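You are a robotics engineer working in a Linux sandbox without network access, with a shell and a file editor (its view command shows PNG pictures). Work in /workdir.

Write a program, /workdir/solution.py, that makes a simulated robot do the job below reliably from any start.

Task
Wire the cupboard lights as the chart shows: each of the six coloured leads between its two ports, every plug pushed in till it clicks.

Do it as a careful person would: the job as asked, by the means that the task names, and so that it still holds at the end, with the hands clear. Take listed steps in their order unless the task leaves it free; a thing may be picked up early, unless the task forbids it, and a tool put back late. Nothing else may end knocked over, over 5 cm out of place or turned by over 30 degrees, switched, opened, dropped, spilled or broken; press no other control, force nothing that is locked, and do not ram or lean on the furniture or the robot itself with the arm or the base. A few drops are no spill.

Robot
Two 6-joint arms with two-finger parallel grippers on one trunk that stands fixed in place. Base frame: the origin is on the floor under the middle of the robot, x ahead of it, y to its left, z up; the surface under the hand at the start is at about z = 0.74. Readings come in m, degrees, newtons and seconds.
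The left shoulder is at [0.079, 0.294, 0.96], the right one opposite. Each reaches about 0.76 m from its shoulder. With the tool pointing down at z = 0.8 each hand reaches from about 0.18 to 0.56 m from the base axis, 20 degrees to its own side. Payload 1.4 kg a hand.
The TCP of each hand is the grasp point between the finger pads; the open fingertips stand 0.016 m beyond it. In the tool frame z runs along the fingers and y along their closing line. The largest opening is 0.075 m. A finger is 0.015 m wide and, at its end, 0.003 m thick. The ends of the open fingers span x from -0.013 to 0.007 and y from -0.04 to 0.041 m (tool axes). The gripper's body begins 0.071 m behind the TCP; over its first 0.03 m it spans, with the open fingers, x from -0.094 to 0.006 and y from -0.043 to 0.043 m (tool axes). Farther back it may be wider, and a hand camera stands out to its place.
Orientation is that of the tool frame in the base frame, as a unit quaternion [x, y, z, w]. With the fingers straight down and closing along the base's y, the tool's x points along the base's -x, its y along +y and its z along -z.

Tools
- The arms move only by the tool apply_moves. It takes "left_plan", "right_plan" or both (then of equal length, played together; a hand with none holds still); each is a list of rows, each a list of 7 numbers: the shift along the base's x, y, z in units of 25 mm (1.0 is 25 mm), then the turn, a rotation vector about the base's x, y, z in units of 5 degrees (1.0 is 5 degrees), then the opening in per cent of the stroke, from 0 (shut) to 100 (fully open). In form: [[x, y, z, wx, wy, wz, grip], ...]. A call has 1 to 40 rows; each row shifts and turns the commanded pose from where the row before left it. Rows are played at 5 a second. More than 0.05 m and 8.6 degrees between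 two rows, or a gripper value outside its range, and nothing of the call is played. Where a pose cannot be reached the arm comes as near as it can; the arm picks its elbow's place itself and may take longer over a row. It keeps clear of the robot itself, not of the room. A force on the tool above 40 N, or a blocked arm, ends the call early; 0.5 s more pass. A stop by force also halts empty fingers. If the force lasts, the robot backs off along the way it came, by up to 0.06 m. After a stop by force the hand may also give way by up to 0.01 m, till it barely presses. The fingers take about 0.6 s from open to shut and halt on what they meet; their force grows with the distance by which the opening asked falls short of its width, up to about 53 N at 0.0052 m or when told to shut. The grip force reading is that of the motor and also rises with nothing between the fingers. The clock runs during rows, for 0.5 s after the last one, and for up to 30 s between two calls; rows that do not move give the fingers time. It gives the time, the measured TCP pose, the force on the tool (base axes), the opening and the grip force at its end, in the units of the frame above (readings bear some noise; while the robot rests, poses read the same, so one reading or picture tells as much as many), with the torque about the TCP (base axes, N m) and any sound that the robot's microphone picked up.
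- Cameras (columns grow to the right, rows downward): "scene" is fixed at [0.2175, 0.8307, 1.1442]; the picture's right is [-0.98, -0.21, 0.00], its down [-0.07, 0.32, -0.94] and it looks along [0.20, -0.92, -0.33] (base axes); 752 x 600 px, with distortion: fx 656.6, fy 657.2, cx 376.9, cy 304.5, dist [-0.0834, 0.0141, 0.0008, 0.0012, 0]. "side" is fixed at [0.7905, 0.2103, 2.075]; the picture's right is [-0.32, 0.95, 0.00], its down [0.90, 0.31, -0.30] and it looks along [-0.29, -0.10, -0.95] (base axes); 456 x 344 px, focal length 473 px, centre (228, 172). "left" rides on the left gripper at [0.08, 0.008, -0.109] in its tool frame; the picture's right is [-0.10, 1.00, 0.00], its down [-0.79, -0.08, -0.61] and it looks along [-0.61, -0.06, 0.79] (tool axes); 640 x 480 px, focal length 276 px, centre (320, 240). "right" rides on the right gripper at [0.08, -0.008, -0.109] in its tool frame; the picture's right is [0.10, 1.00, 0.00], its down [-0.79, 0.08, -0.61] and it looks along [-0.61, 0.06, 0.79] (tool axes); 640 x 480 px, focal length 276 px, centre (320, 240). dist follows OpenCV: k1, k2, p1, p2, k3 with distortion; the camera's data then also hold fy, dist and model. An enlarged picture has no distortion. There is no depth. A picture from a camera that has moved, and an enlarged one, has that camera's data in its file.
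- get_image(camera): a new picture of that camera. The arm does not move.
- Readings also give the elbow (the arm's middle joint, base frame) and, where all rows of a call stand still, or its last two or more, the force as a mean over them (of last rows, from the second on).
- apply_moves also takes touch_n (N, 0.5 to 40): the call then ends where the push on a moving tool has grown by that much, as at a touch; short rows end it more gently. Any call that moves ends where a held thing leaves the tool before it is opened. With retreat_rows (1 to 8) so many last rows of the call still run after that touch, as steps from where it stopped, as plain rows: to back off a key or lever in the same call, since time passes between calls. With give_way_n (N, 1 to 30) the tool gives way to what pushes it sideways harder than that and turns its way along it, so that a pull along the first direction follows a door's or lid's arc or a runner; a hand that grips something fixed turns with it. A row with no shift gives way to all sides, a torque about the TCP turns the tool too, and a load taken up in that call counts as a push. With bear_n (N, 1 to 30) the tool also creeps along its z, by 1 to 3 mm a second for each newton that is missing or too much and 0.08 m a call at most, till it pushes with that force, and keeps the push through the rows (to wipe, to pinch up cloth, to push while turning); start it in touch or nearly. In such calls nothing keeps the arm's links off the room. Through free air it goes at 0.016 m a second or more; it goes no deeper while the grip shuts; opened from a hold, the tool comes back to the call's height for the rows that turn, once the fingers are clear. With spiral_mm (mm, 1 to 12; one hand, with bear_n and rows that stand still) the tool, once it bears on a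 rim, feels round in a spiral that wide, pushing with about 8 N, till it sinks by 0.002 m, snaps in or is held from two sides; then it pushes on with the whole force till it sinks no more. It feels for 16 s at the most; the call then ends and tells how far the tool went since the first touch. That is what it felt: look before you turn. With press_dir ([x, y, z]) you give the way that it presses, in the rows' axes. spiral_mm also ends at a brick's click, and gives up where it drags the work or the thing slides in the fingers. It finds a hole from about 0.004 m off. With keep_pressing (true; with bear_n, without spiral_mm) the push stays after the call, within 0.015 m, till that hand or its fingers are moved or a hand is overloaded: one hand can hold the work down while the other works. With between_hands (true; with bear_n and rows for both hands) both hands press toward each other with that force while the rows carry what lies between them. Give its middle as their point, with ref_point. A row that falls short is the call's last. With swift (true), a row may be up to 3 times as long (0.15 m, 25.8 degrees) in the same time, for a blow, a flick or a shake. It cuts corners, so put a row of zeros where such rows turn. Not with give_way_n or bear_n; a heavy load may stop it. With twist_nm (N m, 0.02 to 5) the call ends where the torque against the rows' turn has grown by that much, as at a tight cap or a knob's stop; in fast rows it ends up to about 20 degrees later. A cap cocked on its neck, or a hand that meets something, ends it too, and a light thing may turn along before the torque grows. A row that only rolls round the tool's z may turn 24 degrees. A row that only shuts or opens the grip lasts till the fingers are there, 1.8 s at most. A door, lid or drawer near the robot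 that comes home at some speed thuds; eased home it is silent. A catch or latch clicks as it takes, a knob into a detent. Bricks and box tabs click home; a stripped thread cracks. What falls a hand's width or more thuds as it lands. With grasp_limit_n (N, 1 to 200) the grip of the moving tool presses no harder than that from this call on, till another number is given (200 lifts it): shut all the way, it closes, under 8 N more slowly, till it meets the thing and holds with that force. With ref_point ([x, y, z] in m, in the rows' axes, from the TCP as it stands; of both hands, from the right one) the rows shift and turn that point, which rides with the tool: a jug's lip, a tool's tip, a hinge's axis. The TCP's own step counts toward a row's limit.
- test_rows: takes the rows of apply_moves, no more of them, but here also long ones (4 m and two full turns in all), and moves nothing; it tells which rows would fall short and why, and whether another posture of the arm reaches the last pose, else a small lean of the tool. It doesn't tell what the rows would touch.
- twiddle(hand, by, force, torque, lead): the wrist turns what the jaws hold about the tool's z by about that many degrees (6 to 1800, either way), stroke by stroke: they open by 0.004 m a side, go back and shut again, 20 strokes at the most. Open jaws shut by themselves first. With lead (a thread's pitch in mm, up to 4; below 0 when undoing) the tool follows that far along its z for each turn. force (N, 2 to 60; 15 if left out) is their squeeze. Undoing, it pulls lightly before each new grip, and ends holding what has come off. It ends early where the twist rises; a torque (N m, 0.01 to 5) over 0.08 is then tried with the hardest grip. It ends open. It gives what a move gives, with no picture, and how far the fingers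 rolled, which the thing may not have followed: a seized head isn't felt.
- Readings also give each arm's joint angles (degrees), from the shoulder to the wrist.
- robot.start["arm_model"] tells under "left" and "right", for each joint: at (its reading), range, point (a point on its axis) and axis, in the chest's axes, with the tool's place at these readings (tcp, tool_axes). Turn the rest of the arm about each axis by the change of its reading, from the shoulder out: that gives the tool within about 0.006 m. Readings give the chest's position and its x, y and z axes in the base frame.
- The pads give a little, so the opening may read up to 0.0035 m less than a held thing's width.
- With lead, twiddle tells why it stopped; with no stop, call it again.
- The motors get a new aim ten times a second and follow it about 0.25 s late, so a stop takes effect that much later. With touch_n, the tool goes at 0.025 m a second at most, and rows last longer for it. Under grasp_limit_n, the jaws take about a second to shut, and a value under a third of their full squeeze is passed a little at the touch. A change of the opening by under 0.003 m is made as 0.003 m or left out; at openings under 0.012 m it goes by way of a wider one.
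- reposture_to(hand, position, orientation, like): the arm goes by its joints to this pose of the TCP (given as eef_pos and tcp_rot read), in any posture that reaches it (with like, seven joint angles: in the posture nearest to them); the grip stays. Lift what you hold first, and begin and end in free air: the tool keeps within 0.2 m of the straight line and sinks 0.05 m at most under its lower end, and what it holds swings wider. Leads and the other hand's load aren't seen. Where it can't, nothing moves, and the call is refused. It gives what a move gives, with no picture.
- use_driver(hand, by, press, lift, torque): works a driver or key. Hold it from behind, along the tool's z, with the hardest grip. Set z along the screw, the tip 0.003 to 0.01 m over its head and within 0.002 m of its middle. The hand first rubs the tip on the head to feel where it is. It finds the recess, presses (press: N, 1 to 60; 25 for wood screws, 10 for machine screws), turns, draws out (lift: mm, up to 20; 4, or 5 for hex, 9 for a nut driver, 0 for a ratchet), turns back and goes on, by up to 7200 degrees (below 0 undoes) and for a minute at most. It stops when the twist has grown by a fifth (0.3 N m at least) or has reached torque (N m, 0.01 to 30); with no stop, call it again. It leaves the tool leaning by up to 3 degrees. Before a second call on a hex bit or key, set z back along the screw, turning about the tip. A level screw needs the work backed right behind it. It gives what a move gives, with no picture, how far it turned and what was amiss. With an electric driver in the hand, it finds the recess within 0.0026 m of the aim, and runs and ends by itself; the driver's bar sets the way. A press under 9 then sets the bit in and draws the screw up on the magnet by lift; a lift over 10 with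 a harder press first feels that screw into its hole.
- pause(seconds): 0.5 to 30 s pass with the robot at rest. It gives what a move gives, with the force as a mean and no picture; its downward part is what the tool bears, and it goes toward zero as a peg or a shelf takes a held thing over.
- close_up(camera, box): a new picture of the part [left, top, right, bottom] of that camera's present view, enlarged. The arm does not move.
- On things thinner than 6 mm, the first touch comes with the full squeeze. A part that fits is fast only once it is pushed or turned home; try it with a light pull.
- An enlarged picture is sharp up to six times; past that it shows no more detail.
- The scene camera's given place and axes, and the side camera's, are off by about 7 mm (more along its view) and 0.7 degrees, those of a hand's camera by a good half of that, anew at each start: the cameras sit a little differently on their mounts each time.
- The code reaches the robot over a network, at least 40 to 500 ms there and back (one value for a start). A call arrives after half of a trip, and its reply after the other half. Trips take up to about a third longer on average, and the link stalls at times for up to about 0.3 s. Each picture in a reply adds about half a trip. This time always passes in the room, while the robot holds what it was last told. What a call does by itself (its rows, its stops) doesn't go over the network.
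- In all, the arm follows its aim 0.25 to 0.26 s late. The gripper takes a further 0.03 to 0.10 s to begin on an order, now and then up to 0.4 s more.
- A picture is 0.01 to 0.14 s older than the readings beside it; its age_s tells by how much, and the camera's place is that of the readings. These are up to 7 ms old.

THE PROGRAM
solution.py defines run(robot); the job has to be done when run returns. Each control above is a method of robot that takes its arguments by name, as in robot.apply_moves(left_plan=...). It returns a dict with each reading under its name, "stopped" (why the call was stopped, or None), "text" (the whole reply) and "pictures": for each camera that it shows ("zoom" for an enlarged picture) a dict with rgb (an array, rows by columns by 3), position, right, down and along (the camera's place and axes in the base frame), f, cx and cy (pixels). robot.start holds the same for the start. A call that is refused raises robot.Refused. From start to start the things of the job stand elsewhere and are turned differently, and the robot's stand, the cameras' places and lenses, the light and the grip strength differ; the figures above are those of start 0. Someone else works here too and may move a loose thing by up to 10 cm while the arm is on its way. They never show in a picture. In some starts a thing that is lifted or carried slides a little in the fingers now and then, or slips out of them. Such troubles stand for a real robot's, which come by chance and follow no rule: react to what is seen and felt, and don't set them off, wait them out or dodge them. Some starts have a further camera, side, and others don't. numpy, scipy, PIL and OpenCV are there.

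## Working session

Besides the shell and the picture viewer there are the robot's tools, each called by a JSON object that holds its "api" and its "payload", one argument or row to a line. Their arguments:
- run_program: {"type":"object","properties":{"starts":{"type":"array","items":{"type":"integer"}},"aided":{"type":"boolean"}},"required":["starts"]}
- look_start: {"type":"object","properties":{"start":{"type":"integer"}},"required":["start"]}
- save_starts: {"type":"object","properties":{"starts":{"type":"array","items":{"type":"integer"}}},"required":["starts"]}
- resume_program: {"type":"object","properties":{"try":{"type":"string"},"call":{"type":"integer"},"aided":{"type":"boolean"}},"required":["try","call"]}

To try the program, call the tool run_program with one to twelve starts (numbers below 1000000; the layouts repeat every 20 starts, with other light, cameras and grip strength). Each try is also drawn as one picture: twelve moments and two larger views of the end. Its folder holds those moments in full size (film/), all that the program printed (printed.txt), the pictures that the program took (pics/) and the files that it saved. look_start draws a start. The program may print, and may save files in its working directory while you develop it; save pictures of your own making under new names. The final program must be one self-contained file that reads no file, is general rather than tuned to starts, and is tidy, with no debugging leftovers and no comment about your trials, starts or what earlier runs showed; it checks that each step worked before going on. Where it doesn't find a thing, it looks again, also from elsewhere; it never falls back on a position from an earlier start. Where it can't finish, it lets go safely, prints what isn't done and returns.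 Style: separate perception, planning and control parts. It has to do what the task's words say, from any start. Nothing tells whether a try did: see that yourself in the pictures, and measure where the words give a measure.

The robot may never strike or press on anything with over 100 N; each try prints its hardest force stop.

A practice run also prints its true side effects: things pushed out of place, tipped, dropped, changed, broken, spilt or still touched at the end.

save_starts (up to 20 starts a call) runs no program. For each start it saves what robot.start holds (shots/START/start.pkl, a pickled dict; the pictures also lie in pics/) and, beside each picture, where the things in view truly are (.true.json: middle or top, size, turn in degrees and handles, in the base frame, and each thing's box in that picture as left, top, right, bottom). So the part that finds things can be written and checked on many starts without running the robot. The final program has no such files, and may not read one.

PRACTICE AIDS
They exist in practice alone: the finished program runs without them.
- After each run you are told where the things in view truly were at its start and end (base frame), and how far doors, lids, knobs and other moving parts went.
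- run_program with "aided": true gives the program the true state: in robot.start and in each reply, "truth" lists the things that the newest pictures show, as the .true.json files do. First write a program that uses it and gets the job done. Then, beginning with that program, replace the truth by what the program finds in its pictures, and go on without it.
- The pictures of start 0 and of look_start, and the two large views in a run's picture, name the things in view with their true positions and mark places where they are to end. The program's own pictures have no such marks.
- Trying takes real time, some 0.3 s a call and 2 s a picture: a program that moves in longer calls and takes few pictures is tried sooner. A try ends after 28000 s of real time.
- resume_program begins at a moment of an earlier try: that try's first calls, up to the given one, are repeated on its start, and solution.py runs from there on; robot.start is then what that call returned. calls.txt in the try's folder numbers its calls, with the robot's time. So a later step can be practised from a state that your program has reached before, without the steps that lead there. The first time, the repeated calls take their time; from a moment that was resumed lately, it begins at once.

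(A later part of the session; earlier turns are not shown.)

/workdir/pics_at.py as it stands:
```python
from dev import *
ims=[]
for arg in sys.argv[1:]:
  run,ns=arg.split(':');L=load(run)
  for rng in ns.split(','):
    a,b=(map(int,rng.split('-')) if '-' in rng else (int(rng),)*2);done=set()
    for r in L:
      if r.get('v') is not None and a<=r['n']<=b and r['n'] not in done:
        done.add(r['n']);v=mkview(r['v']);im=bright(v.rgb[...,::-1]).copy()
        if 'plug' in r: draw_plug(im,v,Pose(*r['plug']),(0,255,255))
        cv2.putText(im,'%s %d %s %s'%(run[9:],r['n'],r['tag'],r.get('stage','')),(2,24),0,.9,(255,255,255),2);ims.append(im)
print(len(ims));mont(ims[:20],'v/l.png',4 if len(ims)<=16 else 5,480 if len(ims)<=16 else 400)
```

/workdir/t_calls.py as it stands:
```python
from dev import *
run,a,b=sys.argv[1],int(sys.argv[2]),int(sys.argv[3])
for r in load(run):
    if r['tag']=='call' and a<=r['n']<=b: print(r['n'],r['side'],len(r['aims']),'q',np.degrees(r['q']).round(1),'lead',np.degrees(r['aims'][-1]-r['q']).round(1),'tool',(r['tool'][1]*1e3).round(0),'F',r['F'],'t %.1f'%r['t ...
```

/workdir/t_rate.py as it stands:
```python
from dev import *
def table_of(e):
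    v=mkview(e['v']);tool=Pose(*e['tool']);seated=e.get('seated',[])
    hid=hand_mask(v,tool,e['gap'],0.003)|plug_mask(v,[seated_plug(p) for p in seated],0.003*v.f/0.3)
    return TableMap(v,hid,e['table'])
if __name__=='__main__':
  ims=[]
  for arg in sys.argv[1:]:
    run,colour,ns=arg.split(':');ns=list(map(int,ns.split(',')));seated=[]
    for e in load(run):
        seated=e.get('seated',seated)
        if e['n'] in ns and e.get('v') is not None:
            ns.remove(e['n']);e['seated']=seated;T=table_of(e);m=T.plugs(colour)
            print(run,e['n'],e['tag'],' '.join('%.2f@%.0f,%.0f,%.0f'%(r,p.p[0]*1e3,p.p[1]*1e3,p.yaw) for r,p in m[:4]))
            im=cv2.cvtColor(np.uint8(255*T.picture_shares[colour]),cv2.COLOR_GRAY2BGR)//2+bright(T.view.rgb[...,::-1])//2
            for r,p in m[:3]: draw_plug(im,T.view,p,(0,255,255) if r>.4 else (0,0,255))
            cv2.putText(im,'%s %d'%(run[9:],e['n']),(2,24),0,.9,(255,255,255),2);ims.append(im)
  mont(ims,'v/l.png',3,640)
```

View /workdir/v/l.png

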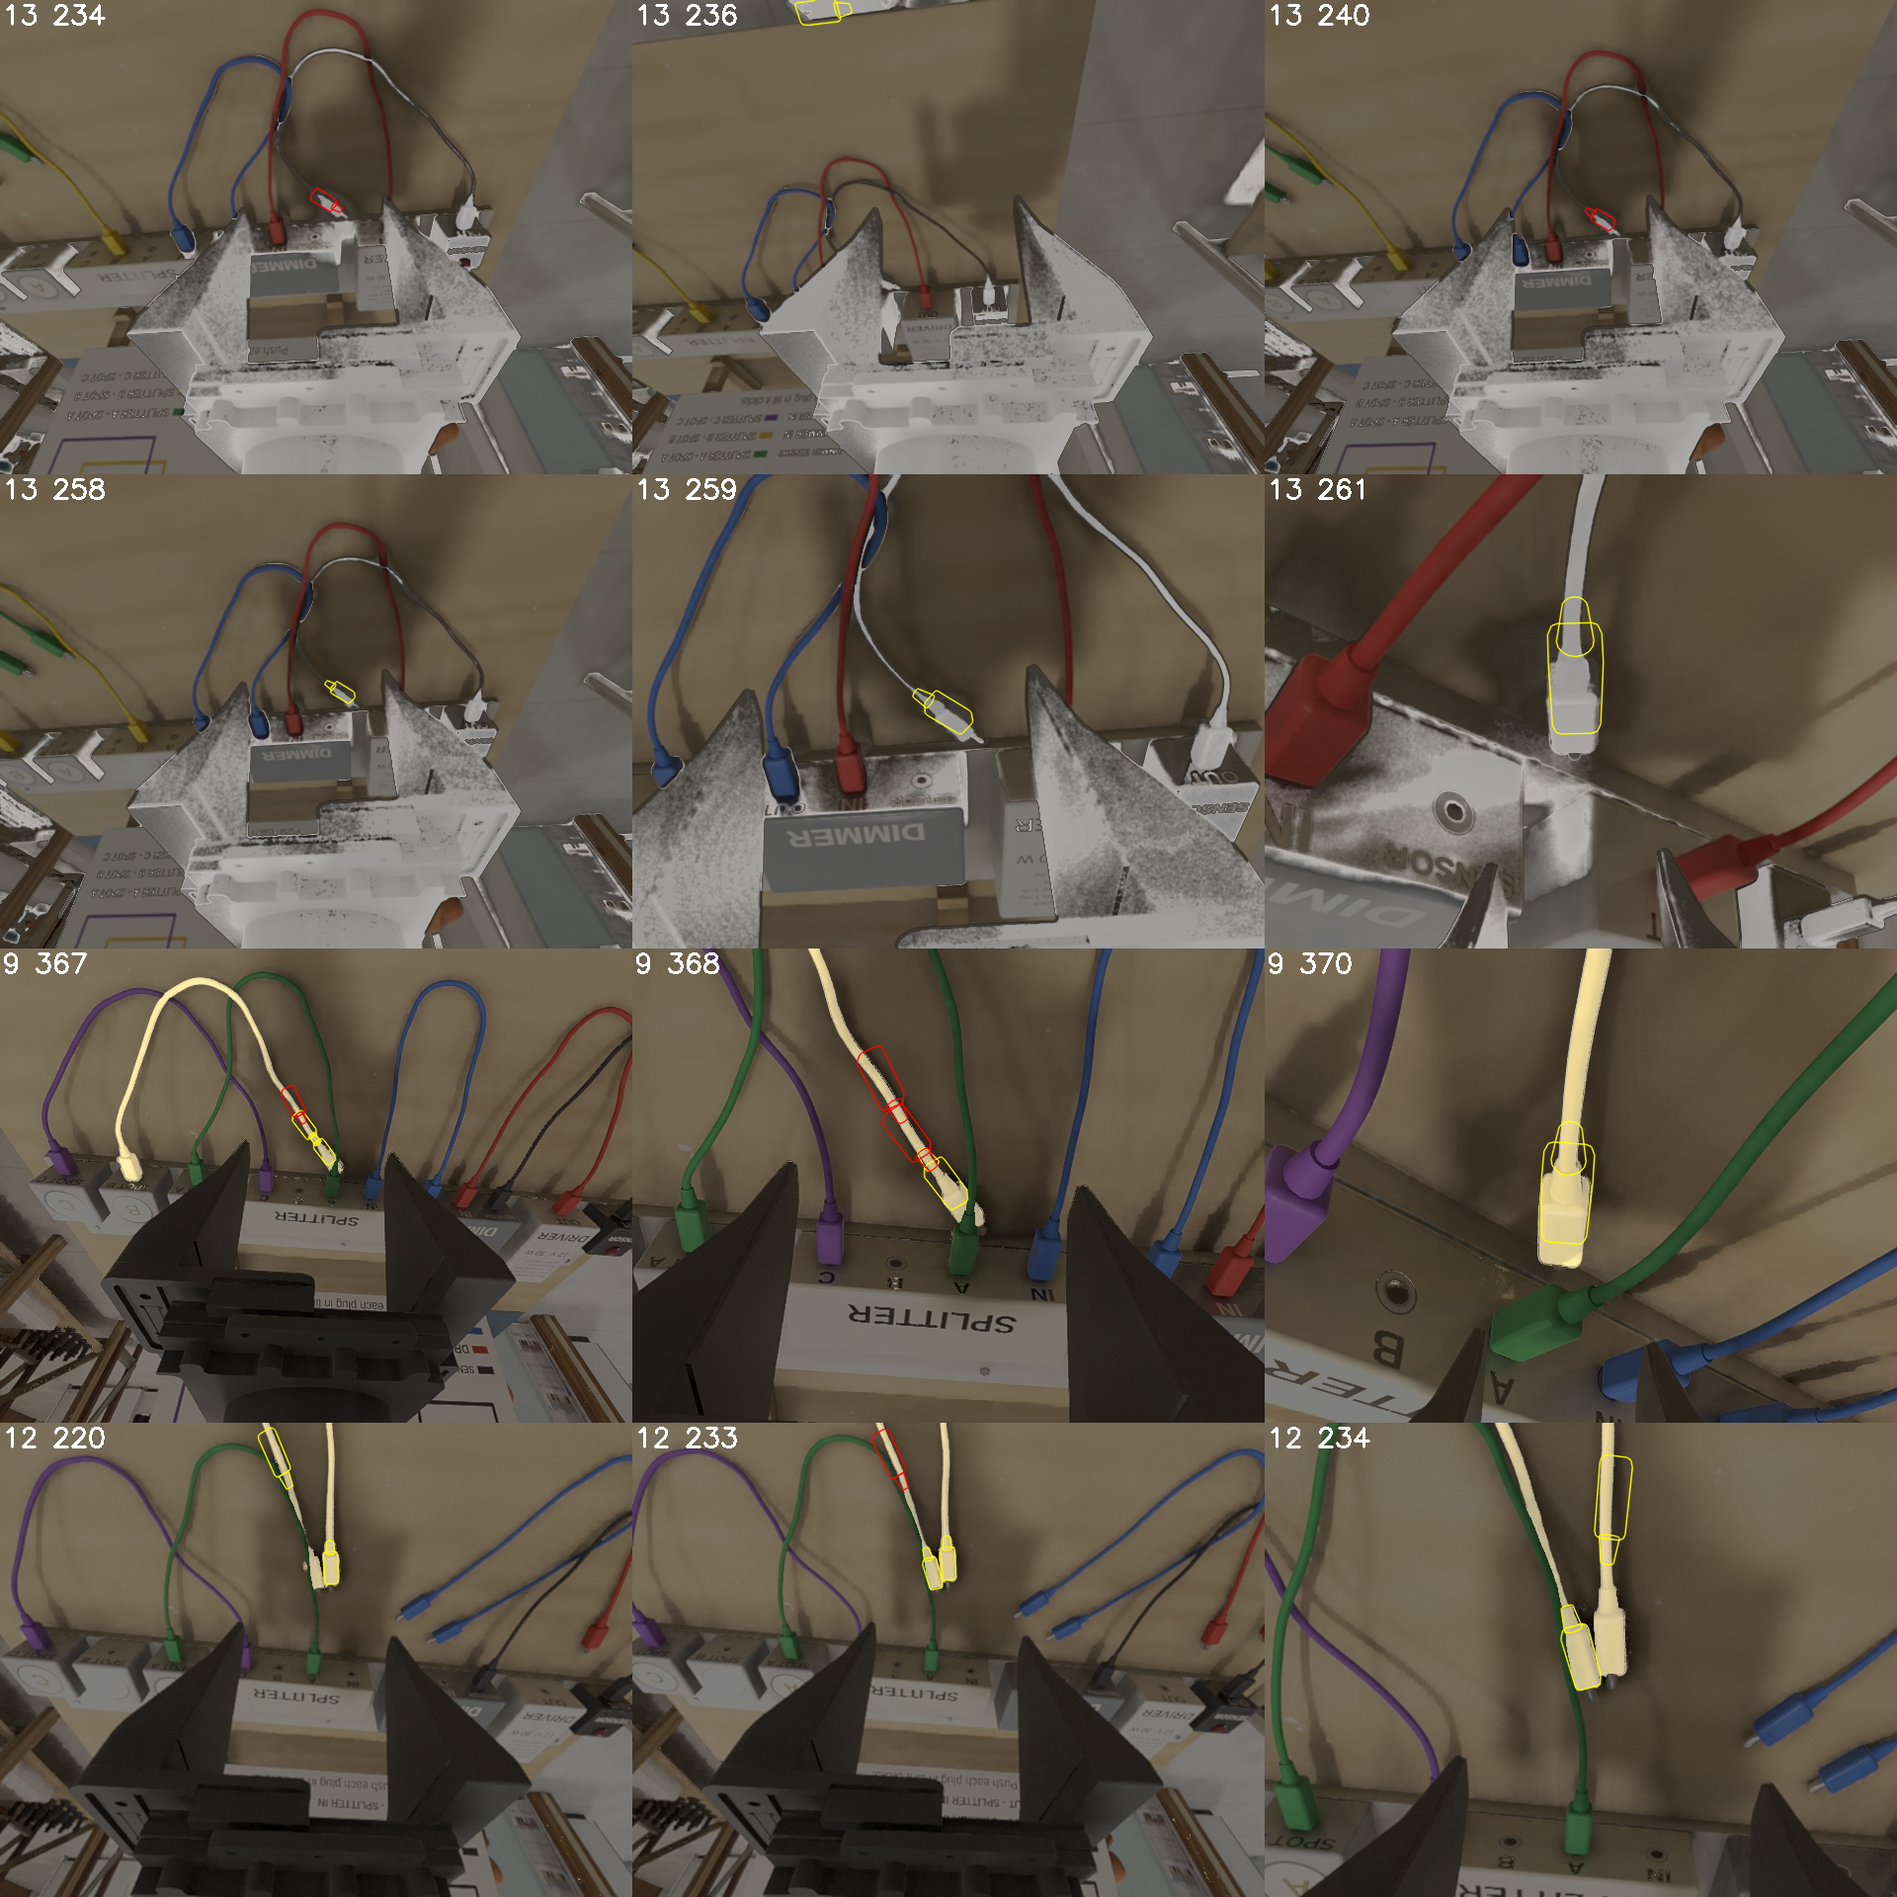

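```bash
cd /workdir && python t_rate.py 017_start7:red:253,255 017_start14:red:152,154,158 017_start15:red:250,252,256 017_start4:red:234; grep -E "^\[(15[0-9])\] (over|PICK)" runs/017_start14/log.txt | cut -c1-100;  grep -E "^\[(2[45][0-9])\] (over|PICK)" runs/017_start15/log.txt | cut -c1-100
```

```text
017_start7 253 fit 0.66@-27,9,30
017_start7 255 lost 0.39@-33,5,30
017_start14 152 fit 0.84@-63,44,0 0.70@-66,-17,0
017_start14 154 lost 0.84@-64,42,0 0.38@-60,-19,-10
017_start14 158 fit 0.85@-62,45,0 0.70@-66,-16,0
017_start15 252 lost 0.81@-123,1,90 0.37@-105,-67,-140 0.36@-82,-46,-150 0.36@-60,-34,30
017_start15 256 fit 0.72@-123,-31,90 0.31@-109,-109,-70 0.31@-137,-128,-150
017_start4 234 fit 0.88@-65,15,40
[151] over left x -200 y 14 red:-63,44,0;-66,-17,0 green:-103,-491,-30;-132,-538,-30 yellow:-78,-374
[152] PICK left red -66,-17,-3 along -9 open 26 cost 0.99
[156] over left x -200 y 14 red:-62,45,0;-65,-16,0 green:-103,-491,-30;-132,-538,-30 yellow:-78,-374
[158] PICK left red -62,44,-3 along -9 open 26 cost 0.04
[246] over left x -215 y -106 red:-123,-30,90 green:-117,-475,30;-117,-476,30 purple:-100,-589,10;-9
[248] over left x -233 y -30 red:-123,-30,90 green:-117,-475,30;-117,-476,30 purple:-100,-589,10;-95
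[250] PICK right red -123,-31,93 along -11 open 26 cost 0.29
[255] over left x -233 y -30 red:-123,-31,90 green:-117,-475,30;-117,-476,30 purple:-100,-589,10;-95
[257] PICK right red -124,-31,94 along -11 open 26 cost 0.39
```

View /workdir/v/l.png

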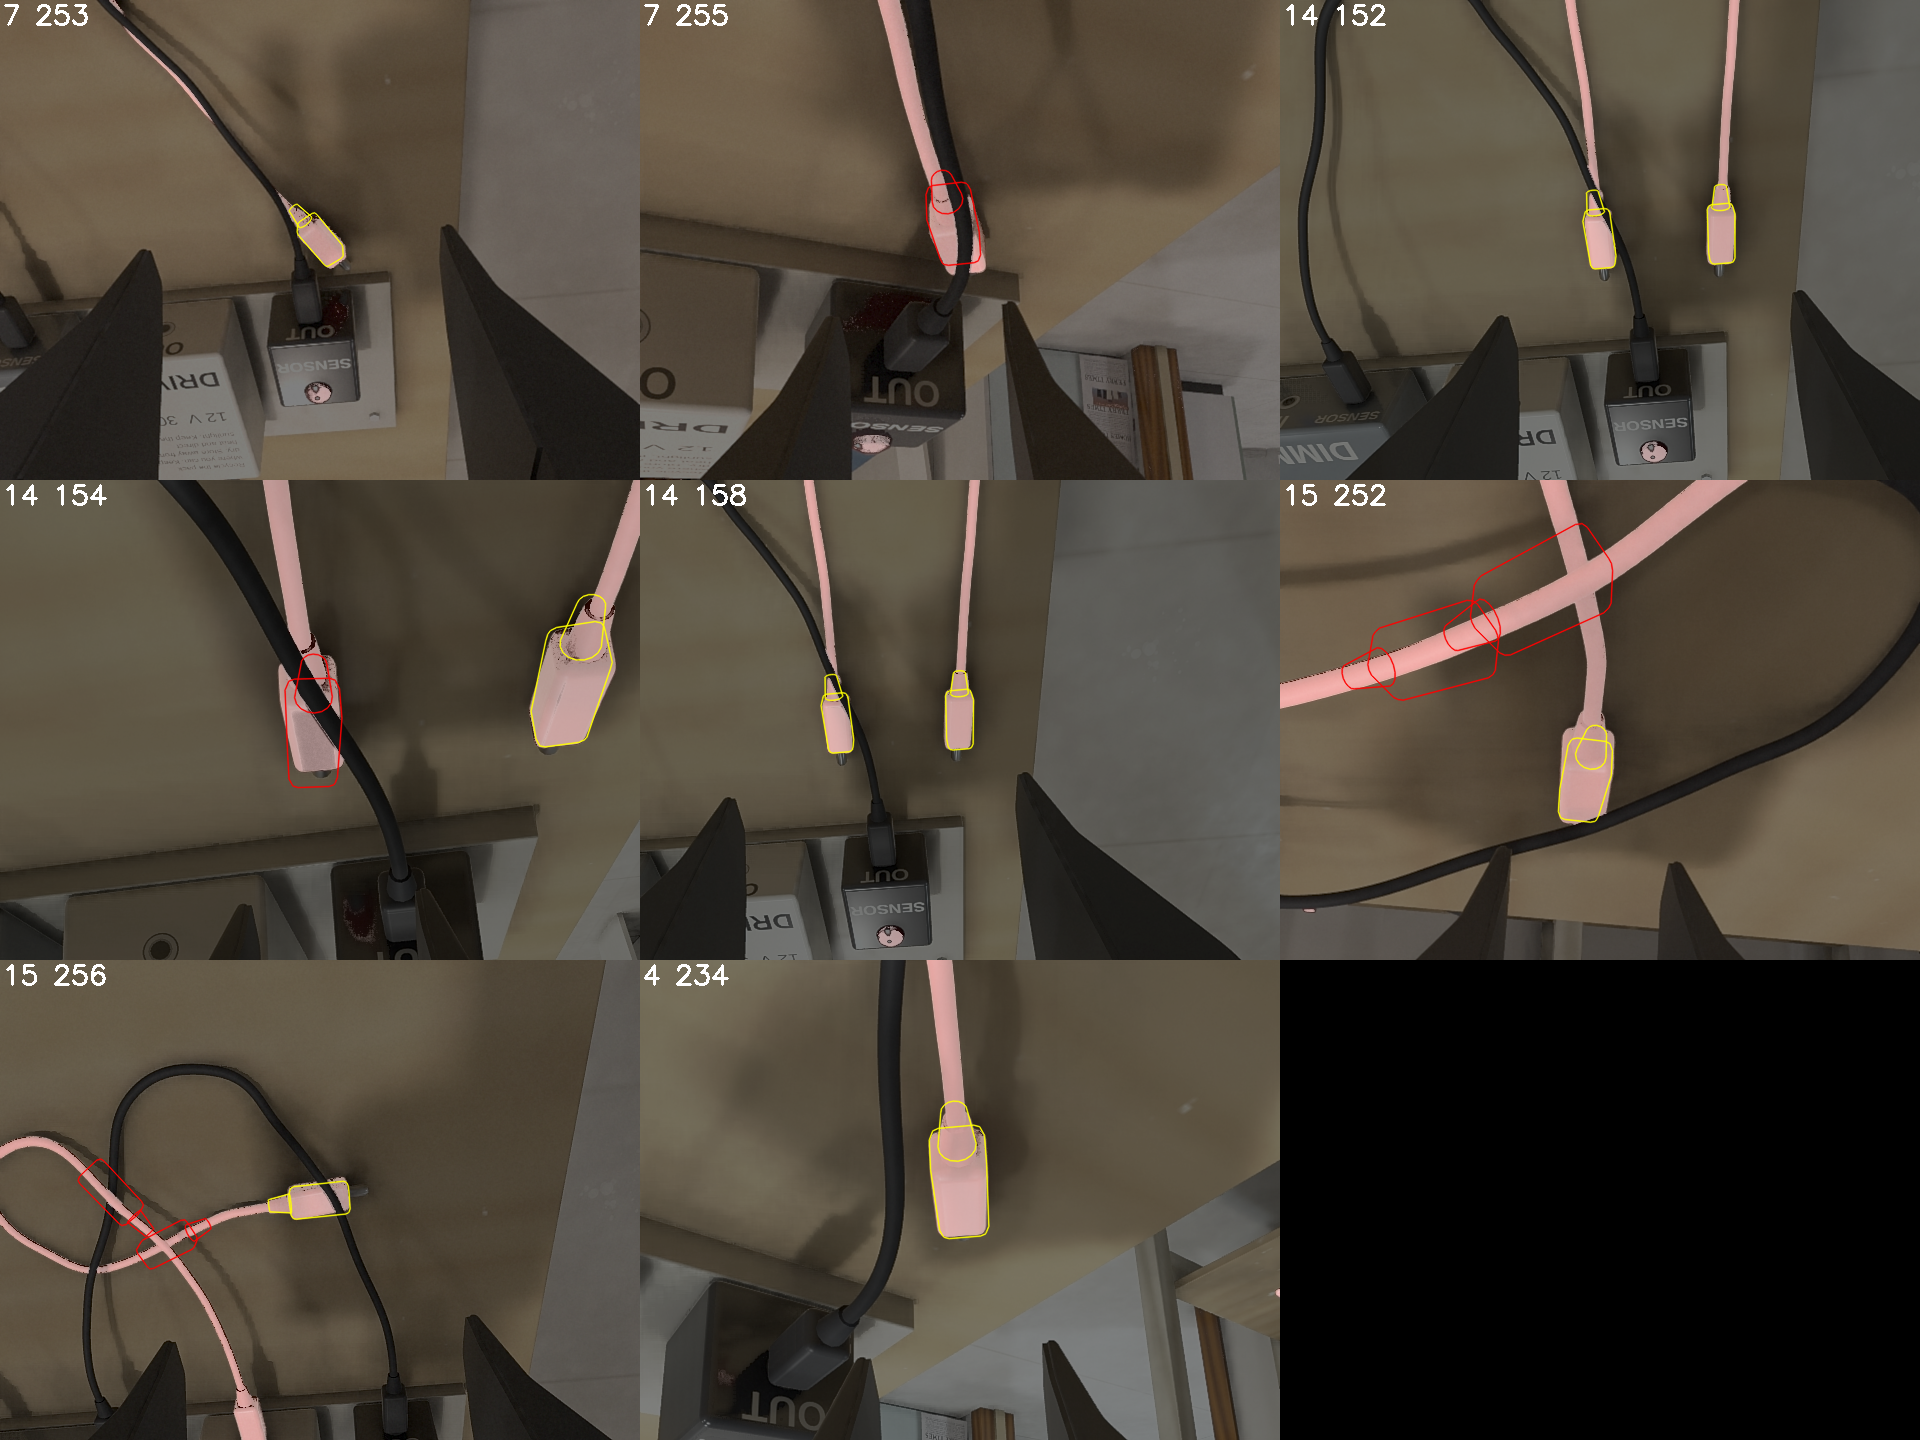

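```bash
cd /workdir && awk '/^\[24[6-9]\]|^\[25[0-9]\]|^\[26[0-9]\]|^\[27[0-2]\]/' runs/017_start15/log.txt | cut -c1-140; python t_calls.py 017_start15 249 258; python pics_at.py 017_start15:249-275
```

```text
[246] over left x -215 y -106 red:-123,-30,90 green:-117,-475,30;-117,-476,30 purple:-100,-589,10;-95,-649,10
[248] over left x -233 y -30 red:-123,-30,90 green:-117,-475,30;-117,-476,30 purple:-100,-589,10;-95,-649,10
[249]   fit top [-0.1  0.3  0. ] [-0.1  0.1  3.2] support 0.4 0.9
[250] PICK right red -123,-31,93 along -11 open 26 cost 0.29
[252] NOTE lost from hover
[252] SETBACK red the red plug is not where it was
[255] over left x -233 y -30 red:-123,-31,90 green:-117,-475,30;-117,-476,30 purple:-100,-589,10;-95,-649,10
[256]   fit top [-1.  -0.3  0. ] [-0.1  0.3  3.9] support 0.8 0.9
[257] PICK right red -124,-31,94 along -11 open 26 cost 0.39
[259]   fit hover [-0.4 -1.2  0. ] [ 0.1 -0.3  4.5] support 1.0 0.3
[261]    steer err [ 0.8 -1.9  3. ] z 39.1
[262]    steer err [-1.5 -4.9 -9.8] z 35.1
[263]    steer err [3.4 3.5 0.8] z 20.1
[264]    steer err [3.4 3.8 3.9] z 17.1
[265]    steer err [2.1 0.2 4.8] z 17.1
[266]   hold err [ 1.6 -0.1  4.8] gap 0.0122 fr [0.2 1.  0.7 0.6 0.4 0.4] sag [ 0.   0.2 -0.8  0.4  0.1 -0.2]
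[266] PLUG red 3
[269]   fit front [0.7 0.5 3.3] [ 0.  -3.2  0.1] support 1.0 1.0
[270]    push  0.0 tip [-13.8   0.5 -12. ] goal [-11.   0.   0.] F [2.0, 2.7, -0.6] rows 2
[271]    push  0.0 tip [-8.6  1.6 -1.9] goal [-8.  0.  0.] F [-0.4, 0.5, -0.7] rows 1
[272]    push  0.0 tip [-2.8  2.3  2.9] goal [-5.  0.  0.] F [-1.8, -1.2, 0.0] rows 1
250 left 7 q [-22.6   7.9  92.5  76.6  91.3 -20.8] lead [-0.2 -0.2 -0.4  0.5 -0.2 -0.5] tool [-174.  135.  259.] F [-1.8, -0.7, -1.3] t 473.8
251 right 22 q [ 57.3  77.2  22.9  48.9  70.3 -28.9] lead [  0.2   7.9 -16.1   8.2  -0.4  -0.6] tool [-120.  -51.   68.] F [-3.8, -5.8, 0.9] t 478.9
253 right 22 q [-23.3   7.8  91.8  78.5  88.8 -22.1] lead [ 0.5  0.5 -0.5  0.4  0.6  0.3] tool [-183. -703.  260.] F [-3.4, 1.4, -1.3] t 484.4
254 left 7 q [  8.   13.5 107.9  54.5  90.8   8.5] lead [ 0.1  0.6 -0.1  0.5  0.3  0.8] tool [-136.  -30.  162.] F [-0.8, 0.3, 1.7] t 486.4
257 left 7 q [-22.7   7.5  91.8  77.3  91.4 -20.8] lead [-0.1  0.2  0.3 -0.2 -0.2 -0.5] tool [-175.  136.  264.] F [-3.0, -1.2, -1.4] t 489.4
258 right 22 q [ 57.1  75.4  25.2  47.8  69.7 -29.6] lead [  0.3  10.1 -19.    9.8  -0.3  -0.5] tool [-119.  -51.   75.] F [-4.5, -6.9, 1.2] t 494.4
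6
```

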